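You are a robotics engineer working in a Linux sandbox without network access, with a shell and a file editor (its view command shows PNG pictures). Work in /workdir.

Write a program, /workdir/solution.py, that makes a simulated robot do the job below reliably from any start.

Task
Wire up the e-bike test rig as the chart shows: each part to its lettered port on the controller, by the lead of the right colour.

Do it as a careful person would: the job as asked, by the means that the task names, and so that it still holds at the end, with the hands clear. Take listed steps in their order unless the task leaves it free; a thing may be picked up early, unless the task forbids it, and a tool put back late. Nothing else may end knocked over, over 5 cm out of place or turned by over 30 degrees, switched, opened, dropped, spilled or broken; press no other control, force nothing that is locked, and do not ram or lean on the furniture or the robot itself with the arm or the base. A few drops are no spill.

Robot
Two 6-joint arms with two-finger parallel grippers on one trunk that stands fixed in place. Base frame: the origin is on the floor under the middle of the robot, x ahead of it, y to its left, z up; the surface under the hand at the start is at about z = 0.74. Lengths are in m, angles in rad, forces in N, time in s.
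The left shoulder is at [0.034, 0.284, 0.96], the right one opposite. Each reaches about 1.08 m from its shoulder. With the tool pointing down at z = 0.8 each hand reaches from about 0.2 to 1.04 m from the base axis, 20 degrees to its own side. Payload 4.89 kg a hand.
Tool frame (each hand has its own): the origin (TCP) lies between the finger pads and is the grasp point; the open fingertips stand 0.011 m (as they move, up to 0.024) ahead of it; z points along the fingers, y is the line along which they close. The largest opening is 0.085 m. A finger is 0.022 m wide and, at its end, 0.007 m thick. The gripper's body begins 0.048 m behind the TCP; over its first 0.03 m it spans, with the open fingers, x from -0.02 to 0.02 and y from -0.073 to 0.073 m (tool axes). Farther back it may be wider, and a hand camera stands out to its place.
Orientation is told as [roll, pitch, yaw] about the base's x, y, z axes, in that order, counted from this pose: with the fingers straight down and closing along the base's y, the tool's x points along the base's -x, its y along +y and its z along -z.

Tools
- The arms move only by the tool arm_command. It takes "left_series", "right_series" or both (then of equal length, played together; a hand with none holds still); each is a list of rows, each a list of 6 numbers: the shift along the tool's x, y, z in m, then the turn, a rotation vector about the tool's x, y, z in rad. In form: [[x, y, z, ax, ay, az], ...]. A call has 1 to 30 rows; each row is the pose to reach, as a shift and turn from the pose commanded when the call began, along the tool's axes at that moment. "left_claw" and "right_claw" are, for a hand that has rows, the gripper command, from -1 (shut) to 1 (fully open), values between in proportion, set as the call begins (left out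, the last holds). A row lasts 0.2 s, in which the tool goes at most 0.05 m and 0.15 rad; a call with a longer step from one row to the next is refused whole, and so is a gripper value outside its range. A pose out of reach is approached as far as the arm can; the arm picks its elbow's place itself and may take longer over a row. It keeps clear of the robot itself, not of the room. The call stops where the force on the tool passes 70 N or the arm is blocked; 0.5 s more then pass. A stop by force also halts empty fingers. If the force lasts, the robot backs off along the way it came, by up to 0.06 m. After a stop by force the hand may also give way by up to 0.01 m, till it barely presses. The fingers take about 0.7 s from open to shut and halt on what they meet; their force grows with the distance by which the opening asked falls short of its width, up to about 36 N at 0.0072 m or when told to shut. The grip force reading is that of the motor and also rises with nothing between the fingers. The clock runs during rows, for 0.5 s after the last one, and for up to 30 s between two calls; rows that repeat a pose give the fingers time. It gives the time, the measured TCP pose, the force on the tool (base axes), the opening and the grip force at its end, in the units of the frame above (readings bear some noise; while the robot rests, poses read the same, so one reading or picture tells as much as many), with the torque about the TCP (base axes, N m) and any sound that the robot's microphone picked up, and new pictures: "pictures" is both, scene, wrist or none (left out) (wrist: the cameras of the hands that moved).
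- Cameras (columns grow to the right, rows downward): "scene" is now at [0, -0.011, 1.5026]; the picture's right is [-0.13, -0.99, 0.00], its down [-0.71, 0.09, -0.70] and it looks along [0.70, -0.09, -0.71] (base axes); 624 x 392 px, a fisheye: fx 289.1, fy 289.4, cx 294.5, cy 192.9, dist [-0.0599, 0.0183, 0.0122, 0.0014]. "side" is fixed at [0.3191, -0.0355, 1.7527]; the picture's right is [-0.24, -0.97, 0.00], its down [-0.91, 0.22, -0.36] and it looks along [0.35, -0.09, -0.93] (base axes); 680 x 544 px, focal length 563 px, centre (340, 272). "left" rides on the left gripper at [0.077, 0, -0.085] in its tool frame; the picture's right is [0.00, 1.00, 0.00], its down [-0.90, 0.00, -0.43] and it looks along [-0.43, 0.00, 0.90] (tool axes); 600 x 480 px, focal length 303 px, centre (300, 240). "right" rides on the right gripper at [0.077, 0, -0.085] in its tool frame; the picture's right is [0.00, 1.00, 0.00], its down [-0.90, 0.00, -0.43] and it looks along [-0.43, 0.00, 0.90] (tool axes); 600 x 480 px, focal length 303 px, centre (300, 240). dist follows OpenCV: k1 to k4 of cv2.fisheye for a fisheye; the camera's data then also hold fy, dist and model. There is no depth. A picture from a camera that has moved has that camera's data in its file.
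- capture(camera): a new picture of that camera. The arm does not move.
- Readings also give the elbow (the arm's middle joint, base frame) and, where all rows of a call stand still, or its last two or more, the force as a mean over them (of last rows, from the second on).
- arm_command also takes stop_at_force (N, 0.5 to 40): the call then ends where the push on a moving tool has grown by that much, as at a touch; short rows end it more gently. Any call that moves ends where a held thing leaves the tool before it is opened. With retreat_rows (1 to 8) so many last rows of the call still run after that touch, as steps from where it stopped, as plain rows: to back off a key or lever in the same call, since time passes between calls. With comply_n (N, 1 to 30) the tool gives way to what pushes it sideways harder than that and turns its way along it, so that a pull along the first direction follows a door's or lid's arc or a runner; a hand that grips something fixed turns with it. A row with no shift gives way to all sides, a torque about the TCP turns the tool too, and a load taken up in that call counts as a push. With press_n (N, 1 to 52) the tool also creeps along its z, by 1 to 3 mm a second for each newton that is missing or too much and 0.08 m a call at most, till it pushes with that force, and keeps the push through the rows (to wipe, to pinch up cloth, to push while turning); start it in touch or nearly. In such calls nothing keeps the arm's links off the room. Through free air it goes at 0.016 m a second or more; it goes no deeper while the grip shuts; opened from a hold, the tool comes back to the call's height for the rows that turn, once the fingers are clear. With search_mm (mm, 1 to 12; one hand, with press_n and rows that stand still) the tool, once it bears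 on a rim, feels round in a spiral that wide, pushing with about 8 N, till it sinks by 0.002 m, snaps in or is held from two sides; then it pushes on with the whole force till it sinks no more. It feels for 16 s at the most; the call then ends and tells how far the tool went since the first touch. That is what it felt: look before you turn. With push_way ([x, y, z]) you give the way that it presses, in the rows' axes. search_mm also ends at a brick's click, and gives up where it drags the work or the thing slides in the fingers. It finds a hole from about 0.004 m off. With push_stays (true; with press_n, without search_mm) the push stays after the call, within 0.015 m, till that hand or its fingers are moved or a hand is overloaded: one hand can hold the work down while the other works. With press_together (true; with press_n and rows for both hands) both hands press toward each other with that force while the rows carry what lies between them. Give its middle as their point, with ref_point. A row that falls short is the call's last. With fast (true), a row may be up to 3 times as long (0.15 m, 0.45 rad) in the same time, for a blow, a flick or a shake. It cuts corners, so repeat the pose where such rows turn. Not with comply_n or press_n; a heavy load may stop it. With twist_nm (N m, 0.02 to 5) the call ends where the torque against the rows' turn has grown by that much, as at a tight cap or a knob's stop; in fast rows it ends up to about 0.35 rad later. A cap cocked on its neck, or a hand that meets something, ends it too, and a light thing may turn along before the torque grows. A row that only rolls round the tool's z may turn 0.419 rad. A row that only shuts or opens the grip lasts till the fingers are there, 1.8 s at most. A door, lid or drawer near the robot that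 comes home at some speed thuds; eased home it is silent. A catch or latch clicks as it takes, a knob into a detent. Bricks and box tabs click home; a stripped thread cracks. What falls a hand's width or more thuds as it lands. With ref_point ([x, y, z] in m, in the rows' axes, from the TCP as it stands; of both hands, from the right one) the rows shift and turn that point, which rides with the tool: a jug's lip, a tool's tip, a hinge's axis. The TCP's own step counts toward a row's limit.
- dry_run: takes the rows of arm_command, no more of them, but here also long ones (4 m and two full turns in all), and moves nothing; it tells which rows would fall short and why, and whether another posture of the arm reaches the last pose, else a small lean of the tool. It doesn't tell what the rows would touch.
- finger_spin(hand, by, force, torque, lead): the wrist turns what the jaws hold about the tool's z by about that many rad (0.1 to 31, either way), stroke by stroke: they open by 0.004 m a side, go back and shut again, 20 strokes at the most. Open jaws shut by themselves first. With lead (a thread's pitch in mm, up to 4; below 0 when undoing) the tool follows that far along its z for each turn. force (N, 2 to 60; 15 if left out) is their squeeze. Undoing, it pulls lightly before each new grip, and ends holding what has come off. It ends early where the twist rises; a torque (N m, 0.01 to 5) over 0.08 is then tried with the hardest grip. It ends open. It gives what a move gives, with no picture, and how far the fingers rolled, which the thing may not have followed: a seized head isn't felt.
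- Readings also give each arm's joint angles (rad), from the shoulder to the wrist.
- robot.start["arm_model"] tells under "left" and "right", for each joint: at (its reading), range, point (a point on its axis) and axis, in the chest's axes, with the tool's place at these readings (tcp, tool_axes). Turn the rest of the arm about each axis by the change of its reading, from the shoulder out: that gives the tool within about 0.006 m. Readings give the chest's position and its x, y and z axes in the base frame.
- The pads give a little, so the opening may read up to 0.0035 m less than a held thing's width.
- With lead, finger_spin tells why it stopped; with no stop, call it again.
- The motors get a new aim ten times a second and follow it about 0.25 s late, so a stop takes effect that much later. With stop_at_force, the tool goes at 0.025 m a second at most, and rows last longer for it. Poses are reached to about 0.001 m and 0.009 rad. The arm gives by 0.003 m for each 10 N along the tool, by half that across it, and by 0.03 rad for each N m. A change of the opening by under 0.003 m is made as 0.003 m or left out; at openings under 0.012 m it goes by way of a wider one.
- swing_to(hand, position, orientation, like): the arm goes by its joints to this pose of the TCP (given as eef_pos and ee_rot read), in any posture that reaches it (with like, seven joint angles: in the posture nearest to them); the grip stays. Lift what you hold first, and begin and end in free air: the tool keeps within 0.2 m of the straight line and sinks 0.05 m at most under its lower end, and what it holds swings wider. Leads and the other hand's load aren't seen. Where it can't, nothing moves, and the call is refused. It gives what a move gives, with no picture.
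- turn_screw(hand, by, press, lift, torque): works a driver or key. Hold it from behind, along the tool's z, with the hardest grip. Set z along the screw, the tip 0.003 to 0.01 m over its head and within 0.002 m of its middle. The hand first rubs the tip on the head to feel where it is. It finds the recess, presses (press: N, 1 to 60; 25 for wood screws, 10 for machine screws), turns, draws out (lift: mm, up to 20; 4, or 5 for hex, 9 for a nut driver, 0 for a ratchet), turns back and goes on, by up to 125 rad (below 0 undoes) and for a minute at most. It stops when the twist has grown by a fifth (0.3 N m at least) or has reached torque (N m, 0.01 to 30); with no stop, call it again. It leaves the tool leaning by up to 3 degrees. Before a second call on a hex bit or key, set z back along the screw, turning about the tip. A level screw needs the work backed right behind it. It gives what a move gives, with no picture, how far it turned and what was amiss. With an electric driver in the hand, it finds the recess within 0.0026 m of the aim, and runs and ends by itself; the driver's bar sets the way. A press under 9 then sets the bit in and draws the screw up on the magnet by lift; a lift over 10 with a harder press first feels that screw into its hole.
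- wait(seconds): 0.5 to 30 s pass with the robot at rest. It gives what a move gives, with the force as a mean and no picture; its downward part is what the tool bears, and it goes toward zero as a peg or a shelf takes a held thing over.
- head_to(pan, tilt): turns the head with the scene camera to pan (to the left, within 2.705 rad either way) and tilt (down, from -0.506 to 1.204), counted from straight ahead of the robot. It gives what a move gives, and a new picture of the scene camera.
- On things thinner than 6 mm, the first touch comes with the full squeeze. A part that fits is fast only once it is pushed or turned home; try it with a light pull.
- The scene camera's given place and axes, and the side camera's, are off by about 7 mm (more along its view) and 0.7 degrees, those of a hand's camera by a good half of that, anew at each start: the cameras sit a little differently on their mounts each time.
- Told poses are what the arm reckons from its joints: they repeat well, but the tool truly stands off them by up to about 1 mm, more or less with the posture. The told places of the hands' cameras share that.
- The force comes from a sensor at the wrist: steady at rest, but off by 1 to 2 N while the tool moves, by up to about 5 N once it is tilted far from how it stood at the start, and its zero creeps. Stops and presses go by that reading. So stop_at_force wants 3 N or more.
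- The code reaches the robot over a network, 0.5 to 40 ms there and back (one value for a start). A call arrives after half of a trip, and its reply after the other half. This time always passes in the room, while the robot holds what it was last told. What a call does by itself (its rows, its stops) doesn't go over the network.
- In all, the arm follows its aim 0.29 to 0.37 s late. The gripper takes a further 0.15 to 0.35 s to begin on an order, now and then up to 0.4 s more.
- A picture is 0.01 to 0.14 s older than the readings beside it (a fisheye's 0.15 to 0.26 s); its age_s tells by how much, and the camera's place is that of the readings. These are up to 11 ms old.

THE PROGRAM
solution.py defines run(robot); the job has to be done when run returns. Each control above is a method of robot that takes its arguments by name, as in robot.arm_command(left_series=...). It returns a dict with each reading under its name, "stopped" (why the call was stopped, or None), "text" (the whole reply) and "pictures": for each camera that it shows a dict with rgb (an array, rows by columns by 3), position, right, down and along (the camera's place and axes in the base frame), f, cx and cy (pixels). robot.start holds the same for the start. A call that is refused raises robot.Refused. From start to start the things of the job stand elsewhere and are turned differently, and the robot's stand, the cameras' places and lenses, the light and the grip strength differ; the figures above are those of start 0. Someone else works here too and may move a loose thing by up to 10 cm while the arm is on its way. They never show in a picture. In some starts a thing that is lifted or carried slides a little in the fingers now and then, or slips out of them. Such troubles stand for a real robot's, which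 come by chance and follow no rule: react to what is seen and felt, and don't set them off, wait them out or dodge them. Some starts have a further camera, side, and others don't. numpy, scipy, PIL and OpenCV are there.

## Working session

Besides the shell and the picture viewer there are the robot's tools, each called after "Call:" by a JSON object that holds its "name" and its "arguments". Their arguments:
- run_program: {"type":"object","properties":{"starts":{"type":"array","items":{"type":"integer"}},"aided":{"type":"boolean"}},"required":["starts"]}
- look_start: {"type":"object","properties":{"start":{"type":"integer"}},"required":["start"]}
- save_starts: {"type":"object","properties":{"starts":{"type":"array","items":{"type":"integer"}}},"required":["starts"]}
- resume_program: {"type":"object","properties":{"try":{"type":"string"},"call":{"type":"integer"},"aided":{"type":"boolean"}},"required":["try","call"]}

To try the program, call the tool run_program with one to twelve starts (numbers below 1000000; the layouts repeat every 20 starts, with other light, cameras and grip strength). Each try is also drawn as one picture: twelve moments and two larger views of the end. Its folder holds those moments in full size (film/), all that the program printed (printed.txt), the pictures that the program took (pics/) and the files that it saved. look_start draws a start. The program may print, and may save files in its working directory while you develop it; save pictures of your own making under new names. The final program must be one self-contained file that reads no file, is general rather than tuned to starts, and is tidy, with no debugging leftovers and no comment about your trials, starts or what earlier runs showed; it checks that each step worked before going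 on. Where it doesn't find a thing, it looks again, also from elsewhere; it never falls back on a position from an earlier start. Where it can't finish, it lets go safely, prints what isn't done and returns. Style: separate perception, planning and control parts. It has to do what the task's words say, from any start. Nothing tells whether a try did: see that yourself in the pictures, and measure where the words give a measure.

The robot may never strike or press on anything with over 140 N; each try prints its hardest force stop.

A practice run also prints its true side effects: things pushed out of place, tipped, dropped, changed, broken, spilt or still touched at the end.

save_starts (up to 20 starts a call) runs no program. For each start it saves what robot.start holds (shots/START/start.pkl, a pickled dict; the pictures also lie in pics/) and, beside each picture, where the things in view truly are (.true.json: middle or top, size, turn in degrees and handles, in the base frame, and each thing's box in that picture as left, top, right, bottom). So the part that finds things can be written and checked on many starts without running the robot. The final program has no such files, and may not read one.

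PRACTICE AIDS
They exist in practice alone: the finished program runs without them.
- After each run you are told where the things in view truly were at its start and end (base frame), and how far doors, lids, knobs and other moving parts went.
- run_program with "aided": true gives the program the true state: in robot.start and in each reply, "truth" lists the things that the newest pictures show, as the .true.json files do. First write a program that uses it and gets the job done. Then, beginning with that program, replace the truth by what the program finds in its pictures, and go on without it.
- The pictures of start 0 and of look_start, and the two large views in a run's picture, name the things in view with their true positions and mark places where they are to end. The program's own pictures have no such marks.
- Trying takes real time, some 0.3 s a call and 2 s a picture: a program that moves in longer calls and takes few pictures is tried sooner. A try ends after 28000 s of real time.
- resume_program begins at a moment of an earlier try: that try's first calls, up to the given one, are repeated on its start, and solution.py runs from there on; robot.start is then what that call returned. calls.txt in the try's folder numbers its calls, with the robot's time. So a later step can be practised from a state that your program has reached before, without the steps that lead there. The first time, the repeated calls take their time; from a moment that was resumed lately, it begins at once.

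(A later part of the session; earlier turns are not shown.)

Call:
{"name": "run_program", "arguments": {"starts": [74,75,76,77,78,79,80,81,82,86]}}

```text
start 74: the program ran to its end; ended at 621 s after 248 calls; force stops 0; side effects: none; picture: runs/022_start74/film.png
truly, at the start (base frame, m): green lead middle [0.493, 0.219, 0.743]; green plug middle [0.611, 0.234, 0.746], turned -97.0 degrees; green plug middle [0.603, 0.175, 0.746], turned -97.0 degrees; yellow lead middle [0.564, 0.029, 0.743]; yellow plug middle [0.665, 0.094, 0.746], turned -72.0 degrees; yellow plug middle [0.683, 0.037, 0.746], turned -72.0 degrees; red lead middle [0.628, 0.155, 0.745]; red plug middle [0.718, 0.232, 0.746], turned -64.0 degrees; red plug middle [0.745, 0.178, 0.746], turned -64.0 degrees; blue lead middle [0.524, -0.202, 0.745]; blue plug middle [0.639, -0.162, 0.747], turned -81.0 degrees; blue plug middle [0.638, -0.222, 0.746], turned -84.0 degrees; white lead middle [0.488, -0.273, 0.743]; white plug middle [0.607, -0.274, 0.746], turned -102.0 degrees; white plug middle [0.591, -0.332, 0.746], turned -106.0 degrees; purple lead middle [0.632, -0.157, 0.743]
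truly, at the end (base frame, m): green lead middle [0.672, 0.175, 0.759]; green plug middle [0.762, 0.315, 0.774], turned -90.0 degrees; green plug middle [0.762, 0.037, 0.774], turned -90.0 degrees; yellow lead middle [0.652, 0.152, 0.757]; yellow plug middle [0.762, 0.235, 0.774], turned -90.0 degrees; yellow plug middle [0.762, 0.075, 0.774], turned -90.0 degrees; red lead middle [0.655, 0.058, 0.756]; red plug middle [0.762, 0.155, 0.774], turned -90.0 degrees; red plug middle [0.762, -0.039, 0.774], turned -90.0 degrees; blue lead middle [0.656, -0.098, 0.757]; blue plug middle [0.762, -0.001, 0.774], turned -90.0 degrees; blue plug middle [0.762, -0.195, 0.774], turned -90.0 degrees; white lead middle [0.652, -0.193, 0.757]; white plug middle [0.762, -0.115, 0.774], turned -90.0 degrees; white plug middle [0.762, -0.275, 0.774], turned -90.0 degrees; purple lead middle [0.672, -0.215, 0.757]
All leads are wired as the chart shows.

start 75: the program ran to its end; ended at 687 s after 269 calls; force stops 0; side effects: none; picture: runs/022_start75/film.png
truly, at the start (base frame, m): green lead middle [0.582, 0.325, 0.743]; green plug middle [0.701, 0.334, 0.746], turned -100.0 degrees; green plug middle [0.69, 0.275, 0.746], turned -100.0 degrees; yellow lead middle [0.596, 0.109, 0.743]; yellow plug middle [0.714, 0.092, 0.746], turned -113.0 degrees; yellow plug middle [0.69, 0.037, 0.746], turned -113.0 degrees; red lead middle [0.526, 0.222, 0.743]; red plug middle [0.638, 0.181, 0.746], turned -125.0 degrees; red plug middle [0.603, 0.131, 0.747], turned -125.0 degrees; blue lead middle [0.56, -0.278, 0.743]; blue plug middle [0.648, -0.198, 0.746], turned -61.0 degrees; blue plug middle [0.676, -0.251, 0.746], turned -62.0 degrees; white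 lead middle [0.499, -0.376, 0.744]; white plug middle [0.582, -0.283, 0.747], turned -54.0 degrees; white plug middle [0.61, -0.343, 0.746], turned -57.0 degrees; purple lead middle [0.592, -0.034, 0.743]
truly, at the end (base frame, m): green lead middle [0.671, 0.175, 0.76]; green plug middle [0.762, 0.315, 0.774], turned -90.0 degrees; green plug middle [0.762, 0.037, 0.774], turned -90.0 degrees; yellow lead middle [0.653, 0.153, 0.754]; yellow plug middle [0.762, 0.235, 0.773], turned -90.0 degrees; yellow plug middle [0.762, 0.075, 0.774], turned -90.0 degrees; red lead middle [0.656, 0.058, 0.757]; red plug middle [0.762, 0.155, 0.774], turned -90.0 degrees; red plug middle [0.762, -0.039, 0.774], turned -90.0 degrees; blue lead middle [0.656, -0.097, 0.756]; blue plug middle [0.762, -0.001, 0.774], turned -90.0 degrees; blue plug middle [0.762, -0.195, 0.774], turned -90.0 degrees; white lead middle [0.652, -0.195, 0.756]; white plug middle [0.762, -0.115, 0.774], turned -90.0 degrees; white plug middle [0.762, -0.275, 0.774], turned -90.0 degrees; purple lead middle [0.671, -0.214, 0.762]
All leads are wired as the chart shows.

start 76: the program ran to its end; ended at 684 s after 263 calls; force stops 0; side effects: none; picture: runs/022_start76/film.png
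truly, at the start (base frame, m): green lead middle [0.645, 0.239, 0.743]; green plug middle [0.763, 0.256, 0.746], turned -96.0 degrees; green plug middle [0.756, 0.196, 0.746], turned -96.0 degrees; yellow lead middle [0.672, 0.002, 0.743]; yellow plug middle [0.791, -0.001, 0.746], turned -106.0 degrees; yellow plug middle [0.775, -0.059, 0.746], turned -106.0 degrees; red lead middle [0.572, 0.006, 0.744]; red plug middle [0.677, 0.058, 0.747], turned -77.0 degrees; red plug middle [0.691, 0.011, 0.747], turned -79.0 degrees; blue lead middle [0.58, -0.278, 0.743]; blue plug middle [0.695, -0.247, 0.746], turned -89.0 degrees; blue plug middle [0.696, -0.307, 0.746], turned -89.0 degrees; white lead middle [0.675, -0.347, 0.743]; white plug middle [0.794, -0.325, 0.746], turned -99.0 degrees; white plug middle [0.785, -0.384, 0.746], turned -99.0 degrees; purple lead middle [0.65, -0.147, 0.743]
truly, at the end (base frame, m): green lead middle [0.722, 0.127, 0.757]; green plug middle [0.812, 0.265, 0.774], turned -90.0 degrees; green plug middle [0.812, -0.013, 0.774], turned -90.0 degrees; yellow lead middle [0.702, 0.104, 0.756]; yellow plug middle [0.812, 0.185, 0.774], turned -90.0 degrees; yellow plug middle [0.812, 0.025, 0.774], turned -90.0 degrees; red lead middle [0.706, 0.01, 0.757]; red plug middle [0.812, 0.105, 0.774], turned -90.0 degrees; red plug middle [0.812, -0.089, 0.774], turned -90.0 degrees; blue lead middle [0.706, -0.146, 0.757]; blue plug middle [0.812, -0.051, 0.774], turned -90.0 degrees; blue plug middle [0.812, -0.245, 0.774], turned -90.0 degrees; white lead middle [0.702, -0.249, 0.756]; white plug middle [0.812, -0.165, 0.774], turned -90.0 degrees; white plug middle [0.812, -0.325, 0.774], turned -90.0 degrees; purple lead middle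 [0.721, -0.265, 0.762]
All leads are wired as the chart shows.

start 77: the program ran to its end; ended at 613 s after 248 calls; force stops 0; side effects: none; picture: runs/022_start77/film.png
truly, at the start (base frame, m): green lead middle [0.494, 0.254, 0.743]; green plug middle [0.605, 0.297, 0.746], turned -84.0 degrees; green plug middle [0.612, 0.237, 0.746], turned -84.0 degrees; yellow lead middle [0.578, 0.026, 0.743]; yellow plug middle [0.687, 0.074, 0.746], turned -81.0 degrees; yellow plug middle [0.696, 0.015, 0.746], turned -81.0 degrees; red lead middle [0.529, 0.155, 0.743]; red plug middle [0.647, 0.17, 0.746], turned -97.0 degrees; red plug middle [0.639, 0.111, 0.746], turned -97.0 degrees; blue lead middle [0.504, -0.226, 0.744]; blue plug middle [0.607, -0.169, 0.746], turned -74.0 degrees; blue plug middle [0.623, -0.225, 0.746], turned -79.0 degrees; white lead middle [0.564, -0.257, 0.743]; white plug middle [0.681, -0.279, 0.746], turned -115.0 degrees; white plug middle [0.656, -0.333, 0.746], turned -115.0 degrees; purple lead middle [0.578, -0.059, 0.743]
truly, at the end (base frame, m): green lead middle [0.671, 0.175, 0.761]; green plug middle [0.762, 0.315, 0.774], turned -89.0 degrees; green plug middle [0.762, 0.037, 0.774], turned -90.0 degrees; yellow lead middle [0.653, 0.157, 0.755]; yellow plug middle [0.762, 0.235, 0.774], turned -90.0 degrees; yellow plug middle [0.762, 0.075, 0.774], turned -90.0 degrees; red lead middle [0.656, 0.06, 0.758]; red plug middle [0.762, 0.155, 0.774], turned -90.0 degrees; red plug middle [0.762, -0.039, 0.774], turned -90.0 degrees; blue lead middle [0.656, -0.097, 0.756]; blue plug middle [0.762, -0.001, 0.774], turned -90.0 degrees; blue plug middle [0.762, -0.195, 0.774], turned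 -90.0 degrees; white lead middle [0.652, -0.194, 0.757]; white plug middle [0.762, -0.115, 0.774], turned -90.0 degrees; white plug middle [0.762, -0.275, 0.774], turned -90.0 degrees; purple lead middle [0.671, -0.214, 0.763]
All leads are wired as the chart shows.

start 78: the program ran to its end; ended at 630 s after 248 calls; force stops 0; side effects: none; picture: runs/022_start78/film.png
truly, at the start (base frame, m): green lead middle [0.622, 0.203, 0.743]; green plug middle [0.716, 0.276, 0.746], turned -67.0 degrees; green plug middle [0.74, 0.221, 0.746], turned -67.0 degrees; yellow lead middle [0.588, -0.048, 0.743]; yellow plug middle [0.707, -0.044, 0.746], turned -103.0 degrees; yellow plug middle [0.694, -0.102, 0.746], turned -103.0 degrees; red lead middle [0.586, 0.072, 0.743]; red plug middle [0.688, 0.134, 0.746], turned -73.0 degrees; red plug middle [0.705, 0.077, 0.746], turned -73.0 degrees; blue lead middle [0.578, -0.343, 0.743]; blue plug middle [0.658, -0.255, 0.746], turned -57.0 degrees; blue plug middle [0.691, -0.305, 0.746], turned -57.0 degrees; white lead middle [0.553, -0.491, 0.743]; white plug middle [0.646, -0.417, 0.746], turned -66.0 degrees; white plug middle [0.67, -0.472, 0.746], turned -66.0 degrees; purple lead middle [0.631, -0.155, 0.743]
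truly, at the end (base frame, m): green lead middle [0.671, 0.075, 0.761]; green plug middle [0.762, 0.215, 0.774], turned -90.0 degrees; green plug middle [0.762, -0.063, 0.774], turned -90.0 degrees; yellow lead middle [0.652, 0.055, 0.755]; yellow plug middle [0.762, 0.135, 0.774], turned -90.0 degrees; yellow plug middle [0.762, -0.025, 0.774], turned -90.0 degrees; red lead middle [0.655, -0.039, 0.758]; red plug middle [0.762, 0.055, 0.774], turned -90.0 degrees; red plug middle [0.762, -0.139, 0.774], turned -90.0 degrees; blue lead middle [0.656, -0.199, 0.756]; blue plug middle [0.762, -0.101, 0.774], turned -90.0 degrees; blue plug middle [0.762, -0.295, 0.774], turned -90.0 degrees; white lead middle [0.652, -0.293, 0.756]; white plug middle [0.762, -0.215, 0.774], turned -90.0 degrees; white plug middle [0.762, -0.375, 0.774], turned -90.0 degrees; purple lead middle [0.671, -0.314, 0.762]
All leads are wired as the chart shows.

start 79: the program ran to its end; ended at 694 s after 274 calls; force stops 0; side effects: none; picture: runs/022_start79/film.png
truly, at the start (base frame, m): green lead middle [0.478, 0.212, 0.743]; green plug middle [0.593, 0.243, 0.746], turned -89.0 degrees; green plug middle [0.594, 0.183, 0.746], turned -89.0 degrees; yellow lead middle [0.546, 0.066, 0.743]; yellow plug middle [0.665, 0.058, 0.746], turned -109.0 degrees; yellow plug middle [0.646, 0.001, 0.746], turned -109.0 degrees; red lead middle [0.598, 0.185, 0.744]; red plug middle [0.717, 0.171, 0.746], turned -114.0 degrees; red plug middle [0.693, 0.116, 0.746], turned -114.0 degrees; blue lead middle [0.555, -0.245, 0.743]; blue plug middle [0.666, -0.201, 0.746], turned -83.0 degrees; blue plug middle [0.674, -0.261, 0.746], turned -82.0 degrees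; white lead middle [0.506, -0.33, 0.743]; white plug middle [0.603, -0.259, 0.746], turned -67.0 degrees; white plug middle [0.625, -0.318, 0.746], turned -69.0 degrees; purple lead middle [0.592, -0.051, 0.743]
truly, at the end (base frame, m): green lead middle [0.672, 0.176, 0.758]; green plug middle [0.762, 0.315, 0.774], turned -90.0 degrees; green plug middle [0.762, 0.037, 0.774], turned -90.0 degrees; yellow lead middle [0.652, 0.153, 0.758]; yellow plug middle [0.762, 0.235, 0.774], turned -90.0 degrees; yellow plug middle [0.762, 0.075, 0.774], turned -90.0 degrees; red lead middle [0.656, 0.057, 0.754]; red plug middle [0.762, 0.155, 0.774], turned -90.0 degrees; red plug middle [0.762, -0.039, 0.774], turned -90.0 degrees; blue lead middle [0.656, -0.097, 0.757]; blue plug middle [0.762, -0.001, 0.774], turned -90.0 degrees; blue plug middle [0.762, -0.195, 0.774], turned -90.0 degrees; white lead middle [0.653, -0.191, 0.756]; white plug middle [0.762, -0.115, 0.774], turned -90.0 degrees; white plug middle [0.762, -0.275, 0.774], turned -90.0 degrees; purple lead middle [0.671, -0.215, 0.761]
All leads are wired as the chart shows.

start 80: the program ran to its end; ended at 776 s after 298 calls; force stops 0; side effects: none; picture: runs/022_start80/film.png
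truly, at the start (base frame, m): green lead middle [0.677, 0.217, 0.743]; green plug middle [0.774, 0.287, 0.746], turned -69.0 degrees; green plug middle [0.796, 0.231, 0.746], turned -69.0 degrees; yellow lead middle [0.607, 0.009, 0.745]; yellow plug middle [0.72, 0.023, 0.747], turned -96.0 degrees; yellow plug middle [0.724, -0.008, 0.746], turned -90.0 degrees; red lead middle [0.615, 0.112, 0.743]; red plug middle [0.728, 0.149, 0.746], turned -86.0 degrees; red plug middle [0.732, 0.089, 0.746], turned -86.0 degrees; blue lead middle [0.559, -0.248, 0.745]; blue plug middle [0.675, -0.214, 0.746], turned -89.0 degrees; blue plug middle [0.673, -0.28, 0.749], turned -89.0 degrees; white lead middle [0.634, -0.308, 0.743]; white plug middle [0.751, -0.308, 0.746], turned -105.0 degrees; white plug middle [0.739, -0.367, 0.746], turned -105.0 degrees; purple lead middle [0.676, -0.002, 0.743]
truly, at the end (base frame, m): green lead middle [0.722, 0.125, 0.758]; green plug middle [0.812, 0.265, 0.774], turned -90.0 degrees; green plug middle [0.812, -0.013, 0.774], turned -90.0 degrees; yellow lead middle [0.702, 0.104, 0.758]; yellow plug middle [0.812, 0.185, 0.774], turned -90.0 degrees; yellow plug middle [0.812, 0.025, 0.774], turned -90.0 degrees; red lead middle [0.706, 0.008, 0.755]; red plug middle [0.812, 0.105, 0.774], turned -90.0 degrees; red plug middle [0.812, -0.089, 0.774], turned -90.0 degrees; blue lead middle [0.706, -0.153, 0.758]; blue plug middle [0.812, -0.051, 0.774], turned -90.0 degrees; blue plug middle [0.812, -0.245, 0.774], turned -90.0 degrees; white lead middle [0.703, -0.245, 0.755]; white plug middle [0.812, -0.165, 0.774], turned -90.0 degrees; white plug middle [0.812, -0.325, 0.774], turned -90.0 degrees; purple lead middle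 [0.722, -0.268, 0.76]
All leads are wired as the chart shows.

start 81: the program ran to its end; ended at 692 s after 262 calls; force stops 0; side effects: none; picture: runs/022_start81/film.png
truly, at the start (base frame, m): green lead middle [0.531, 0.216, 0.744]; green plug middle [0.628, 0.29, 0.746], turned -67.0 degrees; green plug middle [0.647, 0.232, 0.746], turned -70.0 degrees; yellow lead middle [0.635, 0.041, 0.743]; yellow plug middle [0.752, 0.061, 0.746], turned -95.0 degrees; yellow plug middle [0.747, 0.001, 0.746], turned -95.0 degrees; red lead middle [0.628, 0.17, 0.743]; red plug middle [0.746, 0.162, 0.746], turned -109.0 degrees; red plug middle [0.729, 0.104, 0.746], turned -109.0 degrees; blue lead middle [0.539, -0.257, 0.744]; blue plug middle [0.615, -0.165, 0.746], turned -55.0 degrees; blue plug middle [0.651, -0.214, 0.747], turned -55.0 degrees; white lead middle [0.603, -0.282, 0.743]; white plug middle [0.714, -0.325, 0.746], turned -125.0 degrees; white plug middle [0.679, -0.374, 0.746], turned -126.0 degrees; purple lead middle [0.617, -0.122, 0.743]
truly, at the end (base frame, m): green lead middle [0.671, 0.176, 0.76]; green plug middle [0.762, 0.315, 0.774], turned -90.0 degrees; green plug middle [0.762, 0.037, 0.774], turned -90.0 degrees; yellow lead middle [0.656, 0.153, 0.758]; yellow plug middle [0.762, 0.235, 0.774], turned -90.0 degrees; yellow plug middle [0.762, 0.075, 0.774], turned -90.0 degrees; red lead middle [0.656, 0.059, 0.756]; red plug middle [0.762, 0.155, 0.774], turned -90.0 degrees; red plug middle [0.762, -0.039, 0.774], turned -90.0 degrees; blue lead middle [0.656, -0.098, 0.757]; blue plug middle [0.762, -0.001, 0.774], turned -90.0 degrees; blue plug middle [0.762, -0.195, 0.774], turned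 -90.0 degrees; white lead middle [0.652, -0.193, 0.756]; white plug middle [0.762, -0.115, 0.774], turned -90.0 degrees; white plug middle [0.762, -0.275, 0.774], turned -90.0 degrees; purple lead middle [0.671, -0.212, 0.762]
All leads are wired as the chart shows.

start 82: the program ran to its end; ended at 820 s after 321 calls; force stops 0; side effects: none; picture: runs/022_start82/film.png
truly, at the start (base frame, m): green lead middle [0.537, 0.35, 0.744]; green plug middle [0.65, 0.31, 0.746], turned -124.0 degrees; green plug middle [0.615, 0.259, 0.747], turned -123.0 degrees; yellow lead middle [0.552, 0.01, 0.743]; yellow plug middle [0.667, 0.044, 0.746], turned -88.0 degrees; yellow plug middle [0.669, -0.016, 0.746], turned -88.0 degrees; red lead middle [0.611, 0.253, 0.743]; red plug middle [0.727, 0.227, 0.746], turned -117.0 degrees; red plug middle [0.699, 0.173, 0.746], turned -117.0 degrees; blue lead middle [0.57, -0.176, 0.743]; blue plug middle [0.689, -0.185, 0.746], turned -110.0 degrees; blue plug middle [0.668, -0.241, 0.746], turned -101.0 degrees; white lead middle [0.606, -0.333, 0.743]; white plug middle [0.722, -0.307, 0.746], turned -92.0 degrees; white plug middle [0.72, -0.367, 0.746], turned -92.0 degrees; purple lead middle [0.561, -0.14, 0.744]
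truly, at the end (base frame, m): green lead middle [0.671, 0.176, 0.761]; green plug middle [0.762, 0.315, 0.774], turned -90.0 degrees; green plug middle [0.762, 0.037, 0.774], turned -90.0 degrees; yellow lead middle [0.652, 0.153, 0.756]; yellow plug middle [0.761, 0.235, 0.774], turned -90.0 degrees; yellow plug middle [0.762, 0.075, 0.774], turned -90.0 degrees; red lead middle [0.656, 0.057, 0.757]; red plug middle [0.762, 0.155, 0.774], turned -90.0 degrees; red plug middle [0.762, -0.039, 0.774], turned -90.0 degrees; blue lead middle [0.656, -0.106, 0.755]; blue plug middle [0.762, -0.001, 0.774], turned -89.0 degrees; blue plug middle [0.762, -0.195, 0.774], turned -90.0 degrees; white lead middle [0.652, -0.197, 0.759]; white plug middle [0.762, -0.115, 0.774], turned -90.0 degrees; white plug middle [0.762, -0.275, 0.774], turned -90.0 degrees; purple lead middle [0.7, -0.218, 0.768]
All leads are wired as the chart shows.

start 86: the program ran to its end; ended at 665 s after 249 calls; force stops 0; side effects: none; picture: runs/022_start86/film.png
truly, at the start (base frame, m): green lead middle [0.545, 0.239, 0.743]; green plug middle [0.661, 0.267, 0.746], turned -91.0 degrees; green plug middle [0.659, 0.207, 0.746], turned -91.0 degrees; yellow lead middle [0.62, -0.026, 0.743]; yellow plug middle [0.733, 0.01, 0.746], turned -87.0 degrees; yellow plug middle [0.736, -0.05, 0.746], turned -87.0 degrees; red lead middle [0.677, 0.078, 0.743]; red plug middle [0.791, 0.111, 0.746], turned -89.0 degrees; red plug middle [0.793, 0.051, 0.746], turned -89.0 degrees; blue lead middle [0.588, -0.181, 0.743]; blue plug middle [0.698, -0.227, 0.746], turned -125.0 degrees; blue plug middle [0.662, -0.276, 0.746], turned -127.0 degrees; white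 lead middle [0.562, -0.383, 0.743]; white plug middle [0.68, -0.366, 0.746], turned -96.0 degrees; white plug middle [0.673, -0.426, 0.746], turned -96.0 degrees; purple lead middle [0.591, -0.14, 0.745]
truly, at the end (base frame, m): green lead middle [0.721, 0.125, 0.762]; green plug middle [0.812, 0.265, 0.774], turned -90.0 degrees; green plug middle [0.812, -0.013, 0.774], turned -90.0 degrees; yellow lead middle [0.703, 0.107, 0.756]; yellow plug middle [0.812, 0.185, 0.774], turned -90.0 degrees; yellow plug middle [0.812, 0.025, 0.774], turned -90.0 degrees; red lead middle [0.706, 0.009, 0.765]; red plug middle [0.812, 0.105, 0.774], turned -90.0 degrees; red plug middle [0.812, -0.089, 0.774], turned -90.0 degrees; blue lead middle [0.706, -0.148, 0.756]; blue plug middle [0.812, -0.051, 0.774], turned -90.0 degrees; blue plug middle [0.812, -0.245, 0.774], turned -90.0 degrees; white lead middle [0.703, -0.245, 0.756]; white plug middle [0.812, -0.165, 0.774], turned -90.0 degrees; white plug middle [0.812, -0.325, 0.774], turned -90.0 degrees; purple lead middle [0.754, -0.274, 0.77]
All leads are wired as the chart shows.
```

```bash
cd /workdir && cat src/*.py | cmp - solution.py && echo same && ls runs | tail -15 && ls runs/022_start82 runs/022_start82/film && cat runs/022_start82/printed.txt | tail -20
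```

```text
same
019_start71
019_start72
019_start73
020_start66
021_start62
022_start74
022_start75
022_start76
022_start77
022_start78
022_start79
022_start80
022_start81
022_start82
022_start86
runs/022_start82:
calls.txt
film
film.png
pics
printed.txt
solution.py

runs/022_start82/film:
00_0s.png
01_29s.png
02_76s.png
03_101s.png
04_137s.png
05_180s.png
06_264s.png
07_331s.png
08_415s.png
09_520s.png
10_717s.png
11_820s.png
All leads are wired as the chart shows.
```

View /workdir/runs/022_start82/film.png

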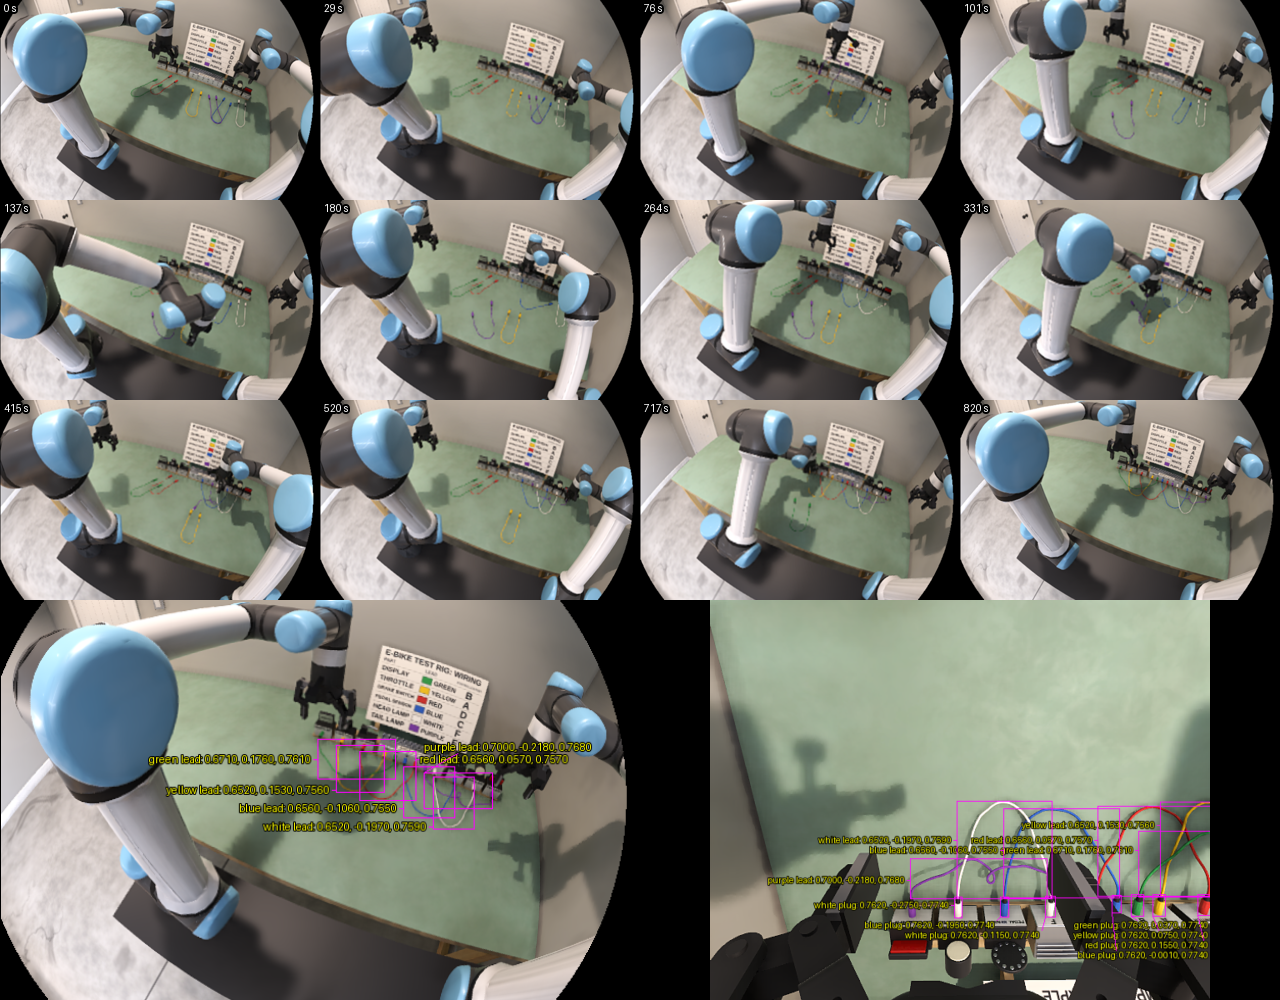

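View /workdir/runs/022_start86/film.png

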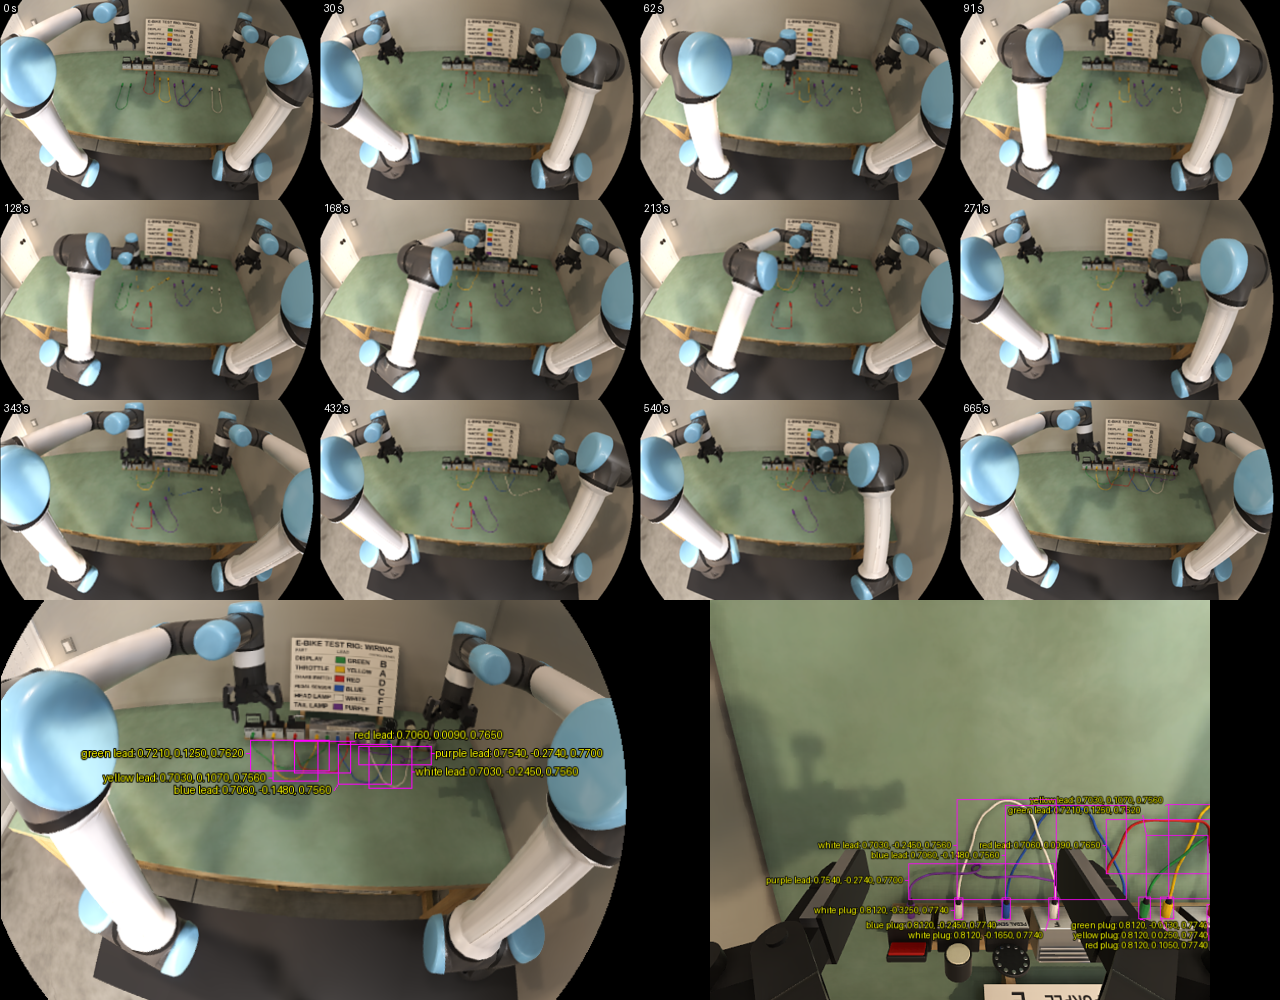

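```bash
cd /workdir && ls runs/022_start82/pics | tail -12; ls runs/022_start86/pics | tail -12; tail -12 runs/022_start82/calls.txt | cut -c1-200
```

```text
350_right.json
350_right.png
352_left.json
352_left.png
367_left.json
367_left.png
367_right.json
367_right.png
368_left.json
368_left.png
368_right.json
368_right.png
272_right.json
272_right.png
274_right.json
274_right.png
289_left.json
289_left.png
289_right.json
289_right.png
290_left.json
290_left.png
290_right.json
290_right.png
310 800.1 s arm_command
311 802.2 s arm_command
312 803.5 s arm_command
313 804.5 s arm_command
314 807.2 s arm_command
315 808.0 s arm_command
316 809.3 s arm_command
317 810.8 s arm_command
318 812.6 s arm_command
319 815.5 s arm_command
320 817.4 s arm_command
321 820.1 s arm_command
```

```bash
cd /workdir && cat > m22.py <<'E'
import sys,glob,os
import cv2,numpy as np
rows=[]
for r in sys.argv[1:]:
    fs=sorted(glob.glob(f'runs/{r}/pics/*.png'))
    fs=[f for f in fs if 'left' in f or 'right' in f][-4:]
    ims=[]
    for f in fs:
        im=cv2.imread(f)
        im=im[120:480]
        cv2.putText(im,r[4:]+' '+os.path.basename(f),(5,20),0,0.6,(0,0,255),2)
        ims.append(im)
    rows.append(np.vstack([np.hstack(ims[:2]),np.hstack(ims[2:])]))
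cv2.imwrite('v/a.png',np.vstack(rows))
E
python3 m22.py 022_start82 022_start86; grep -n "def check_all\|def inspect\|def final\|def verify" -n src/*.py; grep -n "def " src/60_job.py
```

```text
21:    def __init__(self, robot):
32:    def look_with_both(self, pose_of):
36:    def bring_alone(self, hand, pose):
41:    def look_with_one(self, hand, pose):
45:    def socket_viewpoint(self, hand, aside, distance, yaw, dip):
49:    def view_sockets(self, *aim):
52:    def view_table(self, out, aside):
55:    def survey(self):
66:    def look_closely(self, hand, grip, tilt=0.0):
70:    def look_at_sockets(self):
80:    def locate_rig(self):
88:    def feel_table(self, hand, scene):
92:        def touching(spot):
103:    def calibrate_hand(self, hand, views, table_z):
113:    def learn_chart(self, label_views):
123:    def prepare(self):
137:    def descend(self, hand, pose, gap, beyond=0.0):
145:    def take(self, hand, grip, tilt, widths):
158:    def let_go(self, hand):
166:    def lower(self, hand, height):
174:    def move_lead(self, job):
189:    def pick_up(self, hand, job):
206:    def carry(self, hand, plug, hold, socket):
215:    def push_home(self, hand, hold, socket):
235:    def regrip_and_push(self, hand, socket):
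244:    def put_down(self, hand, hold, colour, scene):
257:    def seat(self, job, scene):
277:    def feel_socket(self, socket):
289:    def check_sockets(self):
304:    def unwired(self):
309:    def take_a_step(self):
319:    def wire_up(self):
336:    def stand_clear(self):
347:def run(robot):
```

View /workdir/v/a.png

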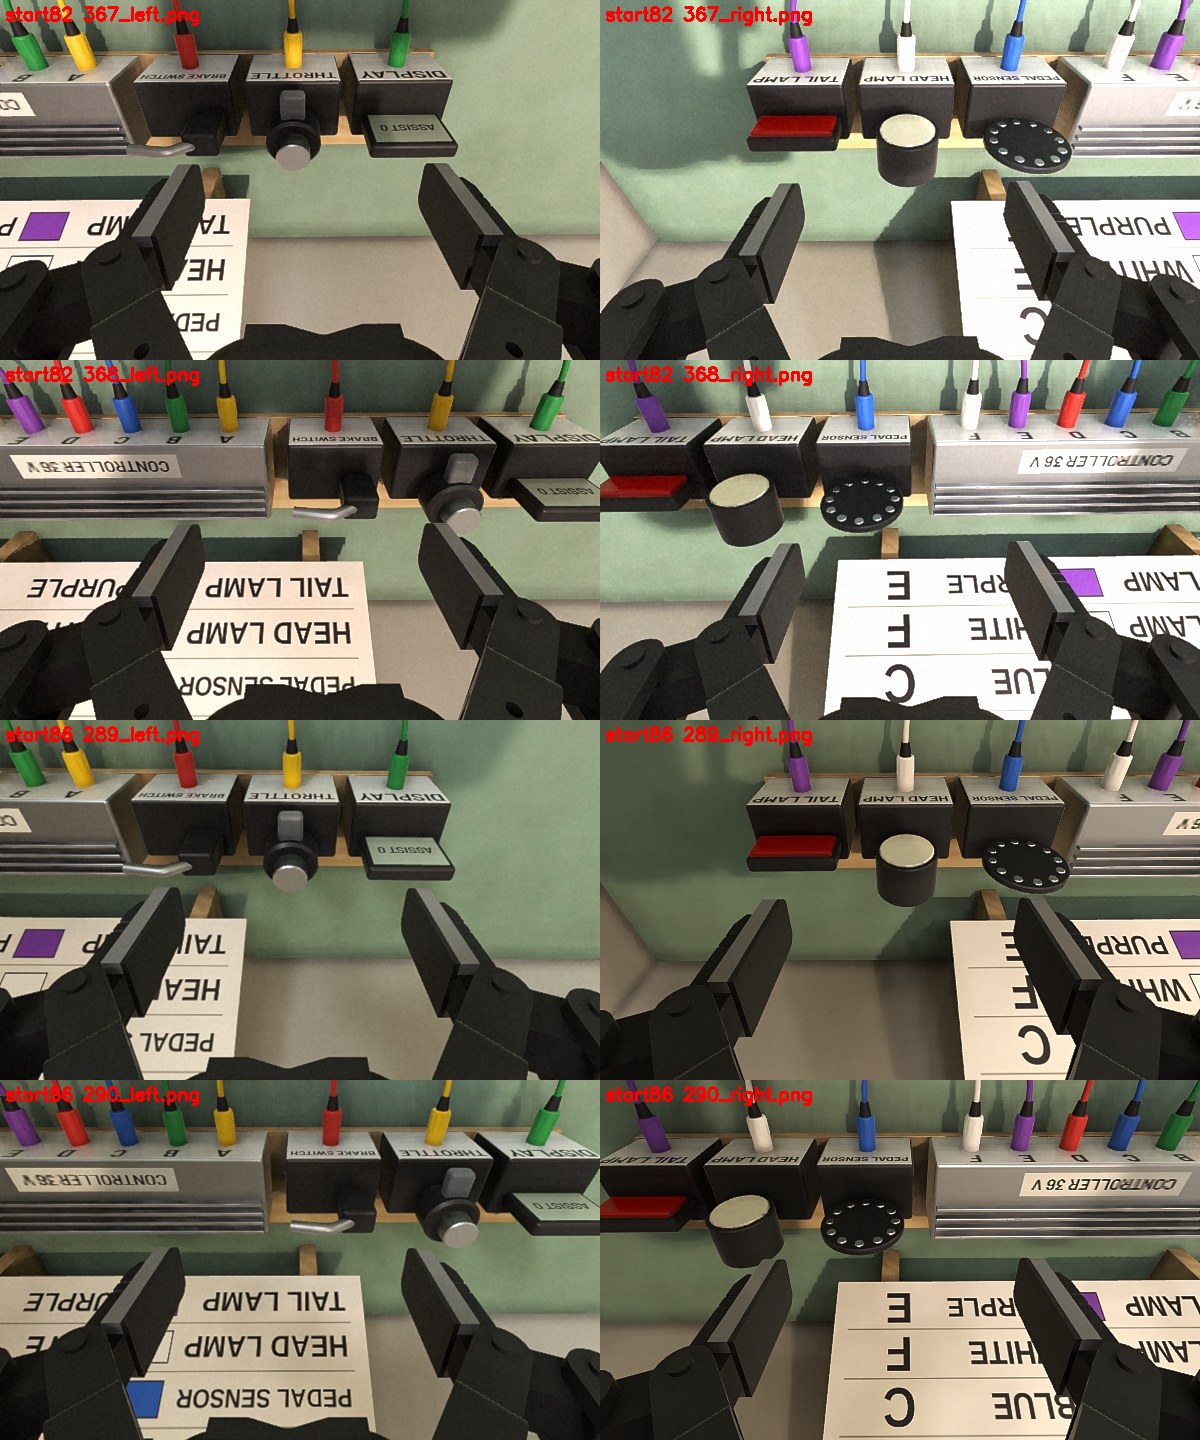

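```bash
cd /workdir && cat > m22b.py <<'E'
import sys,glob,os
import cv2,numpy as np
rows=[]
for r in sys.argv[1:]:
    fs=sorted(glob.glob(f'runs/{r}/pics/*.png'))
    fs=[f for f in fs if 'left' in f or 'right' in f][-2:]
    ims=[]
    for f in fs:
        im=cv2.imread(f)[50:230].copy()
        cv2.putText(im,r[4:]+' '+os.path.basename(f),(5,20),0,0.6,(0,0,255),2)
        ims.append(im)
    rows.append(np.hstack(ims))
cv2.imwrite('v/a.png',np.vstack(rows))
E
python3 m22b.py 022_start7{4,5,6,7,8,9} 022_start8{0,1}; for s in 74 75 76 77 78 79 80 81 82 86; do cmp runs/022_start$s/solution.py solution.py; cat runs/022_start$s/printed.txt; done; wc -l solution.py; python3 lint.py solution.py
```

```text
All leads are wired as the chart shows.
All leads are wired as the chart shows.
All leads are wired as the chart shows.
All leads are wired as the chart shows.
All leads are wired as the chart shows.
All leads are wired as the chart shows.
All leads are wired as the chart shows.
All leads are wired as the chart shows.
All leads are wired as the chart shows.
All leads are wired as the chart shows.
1713 solution.py
unused run 1705
```

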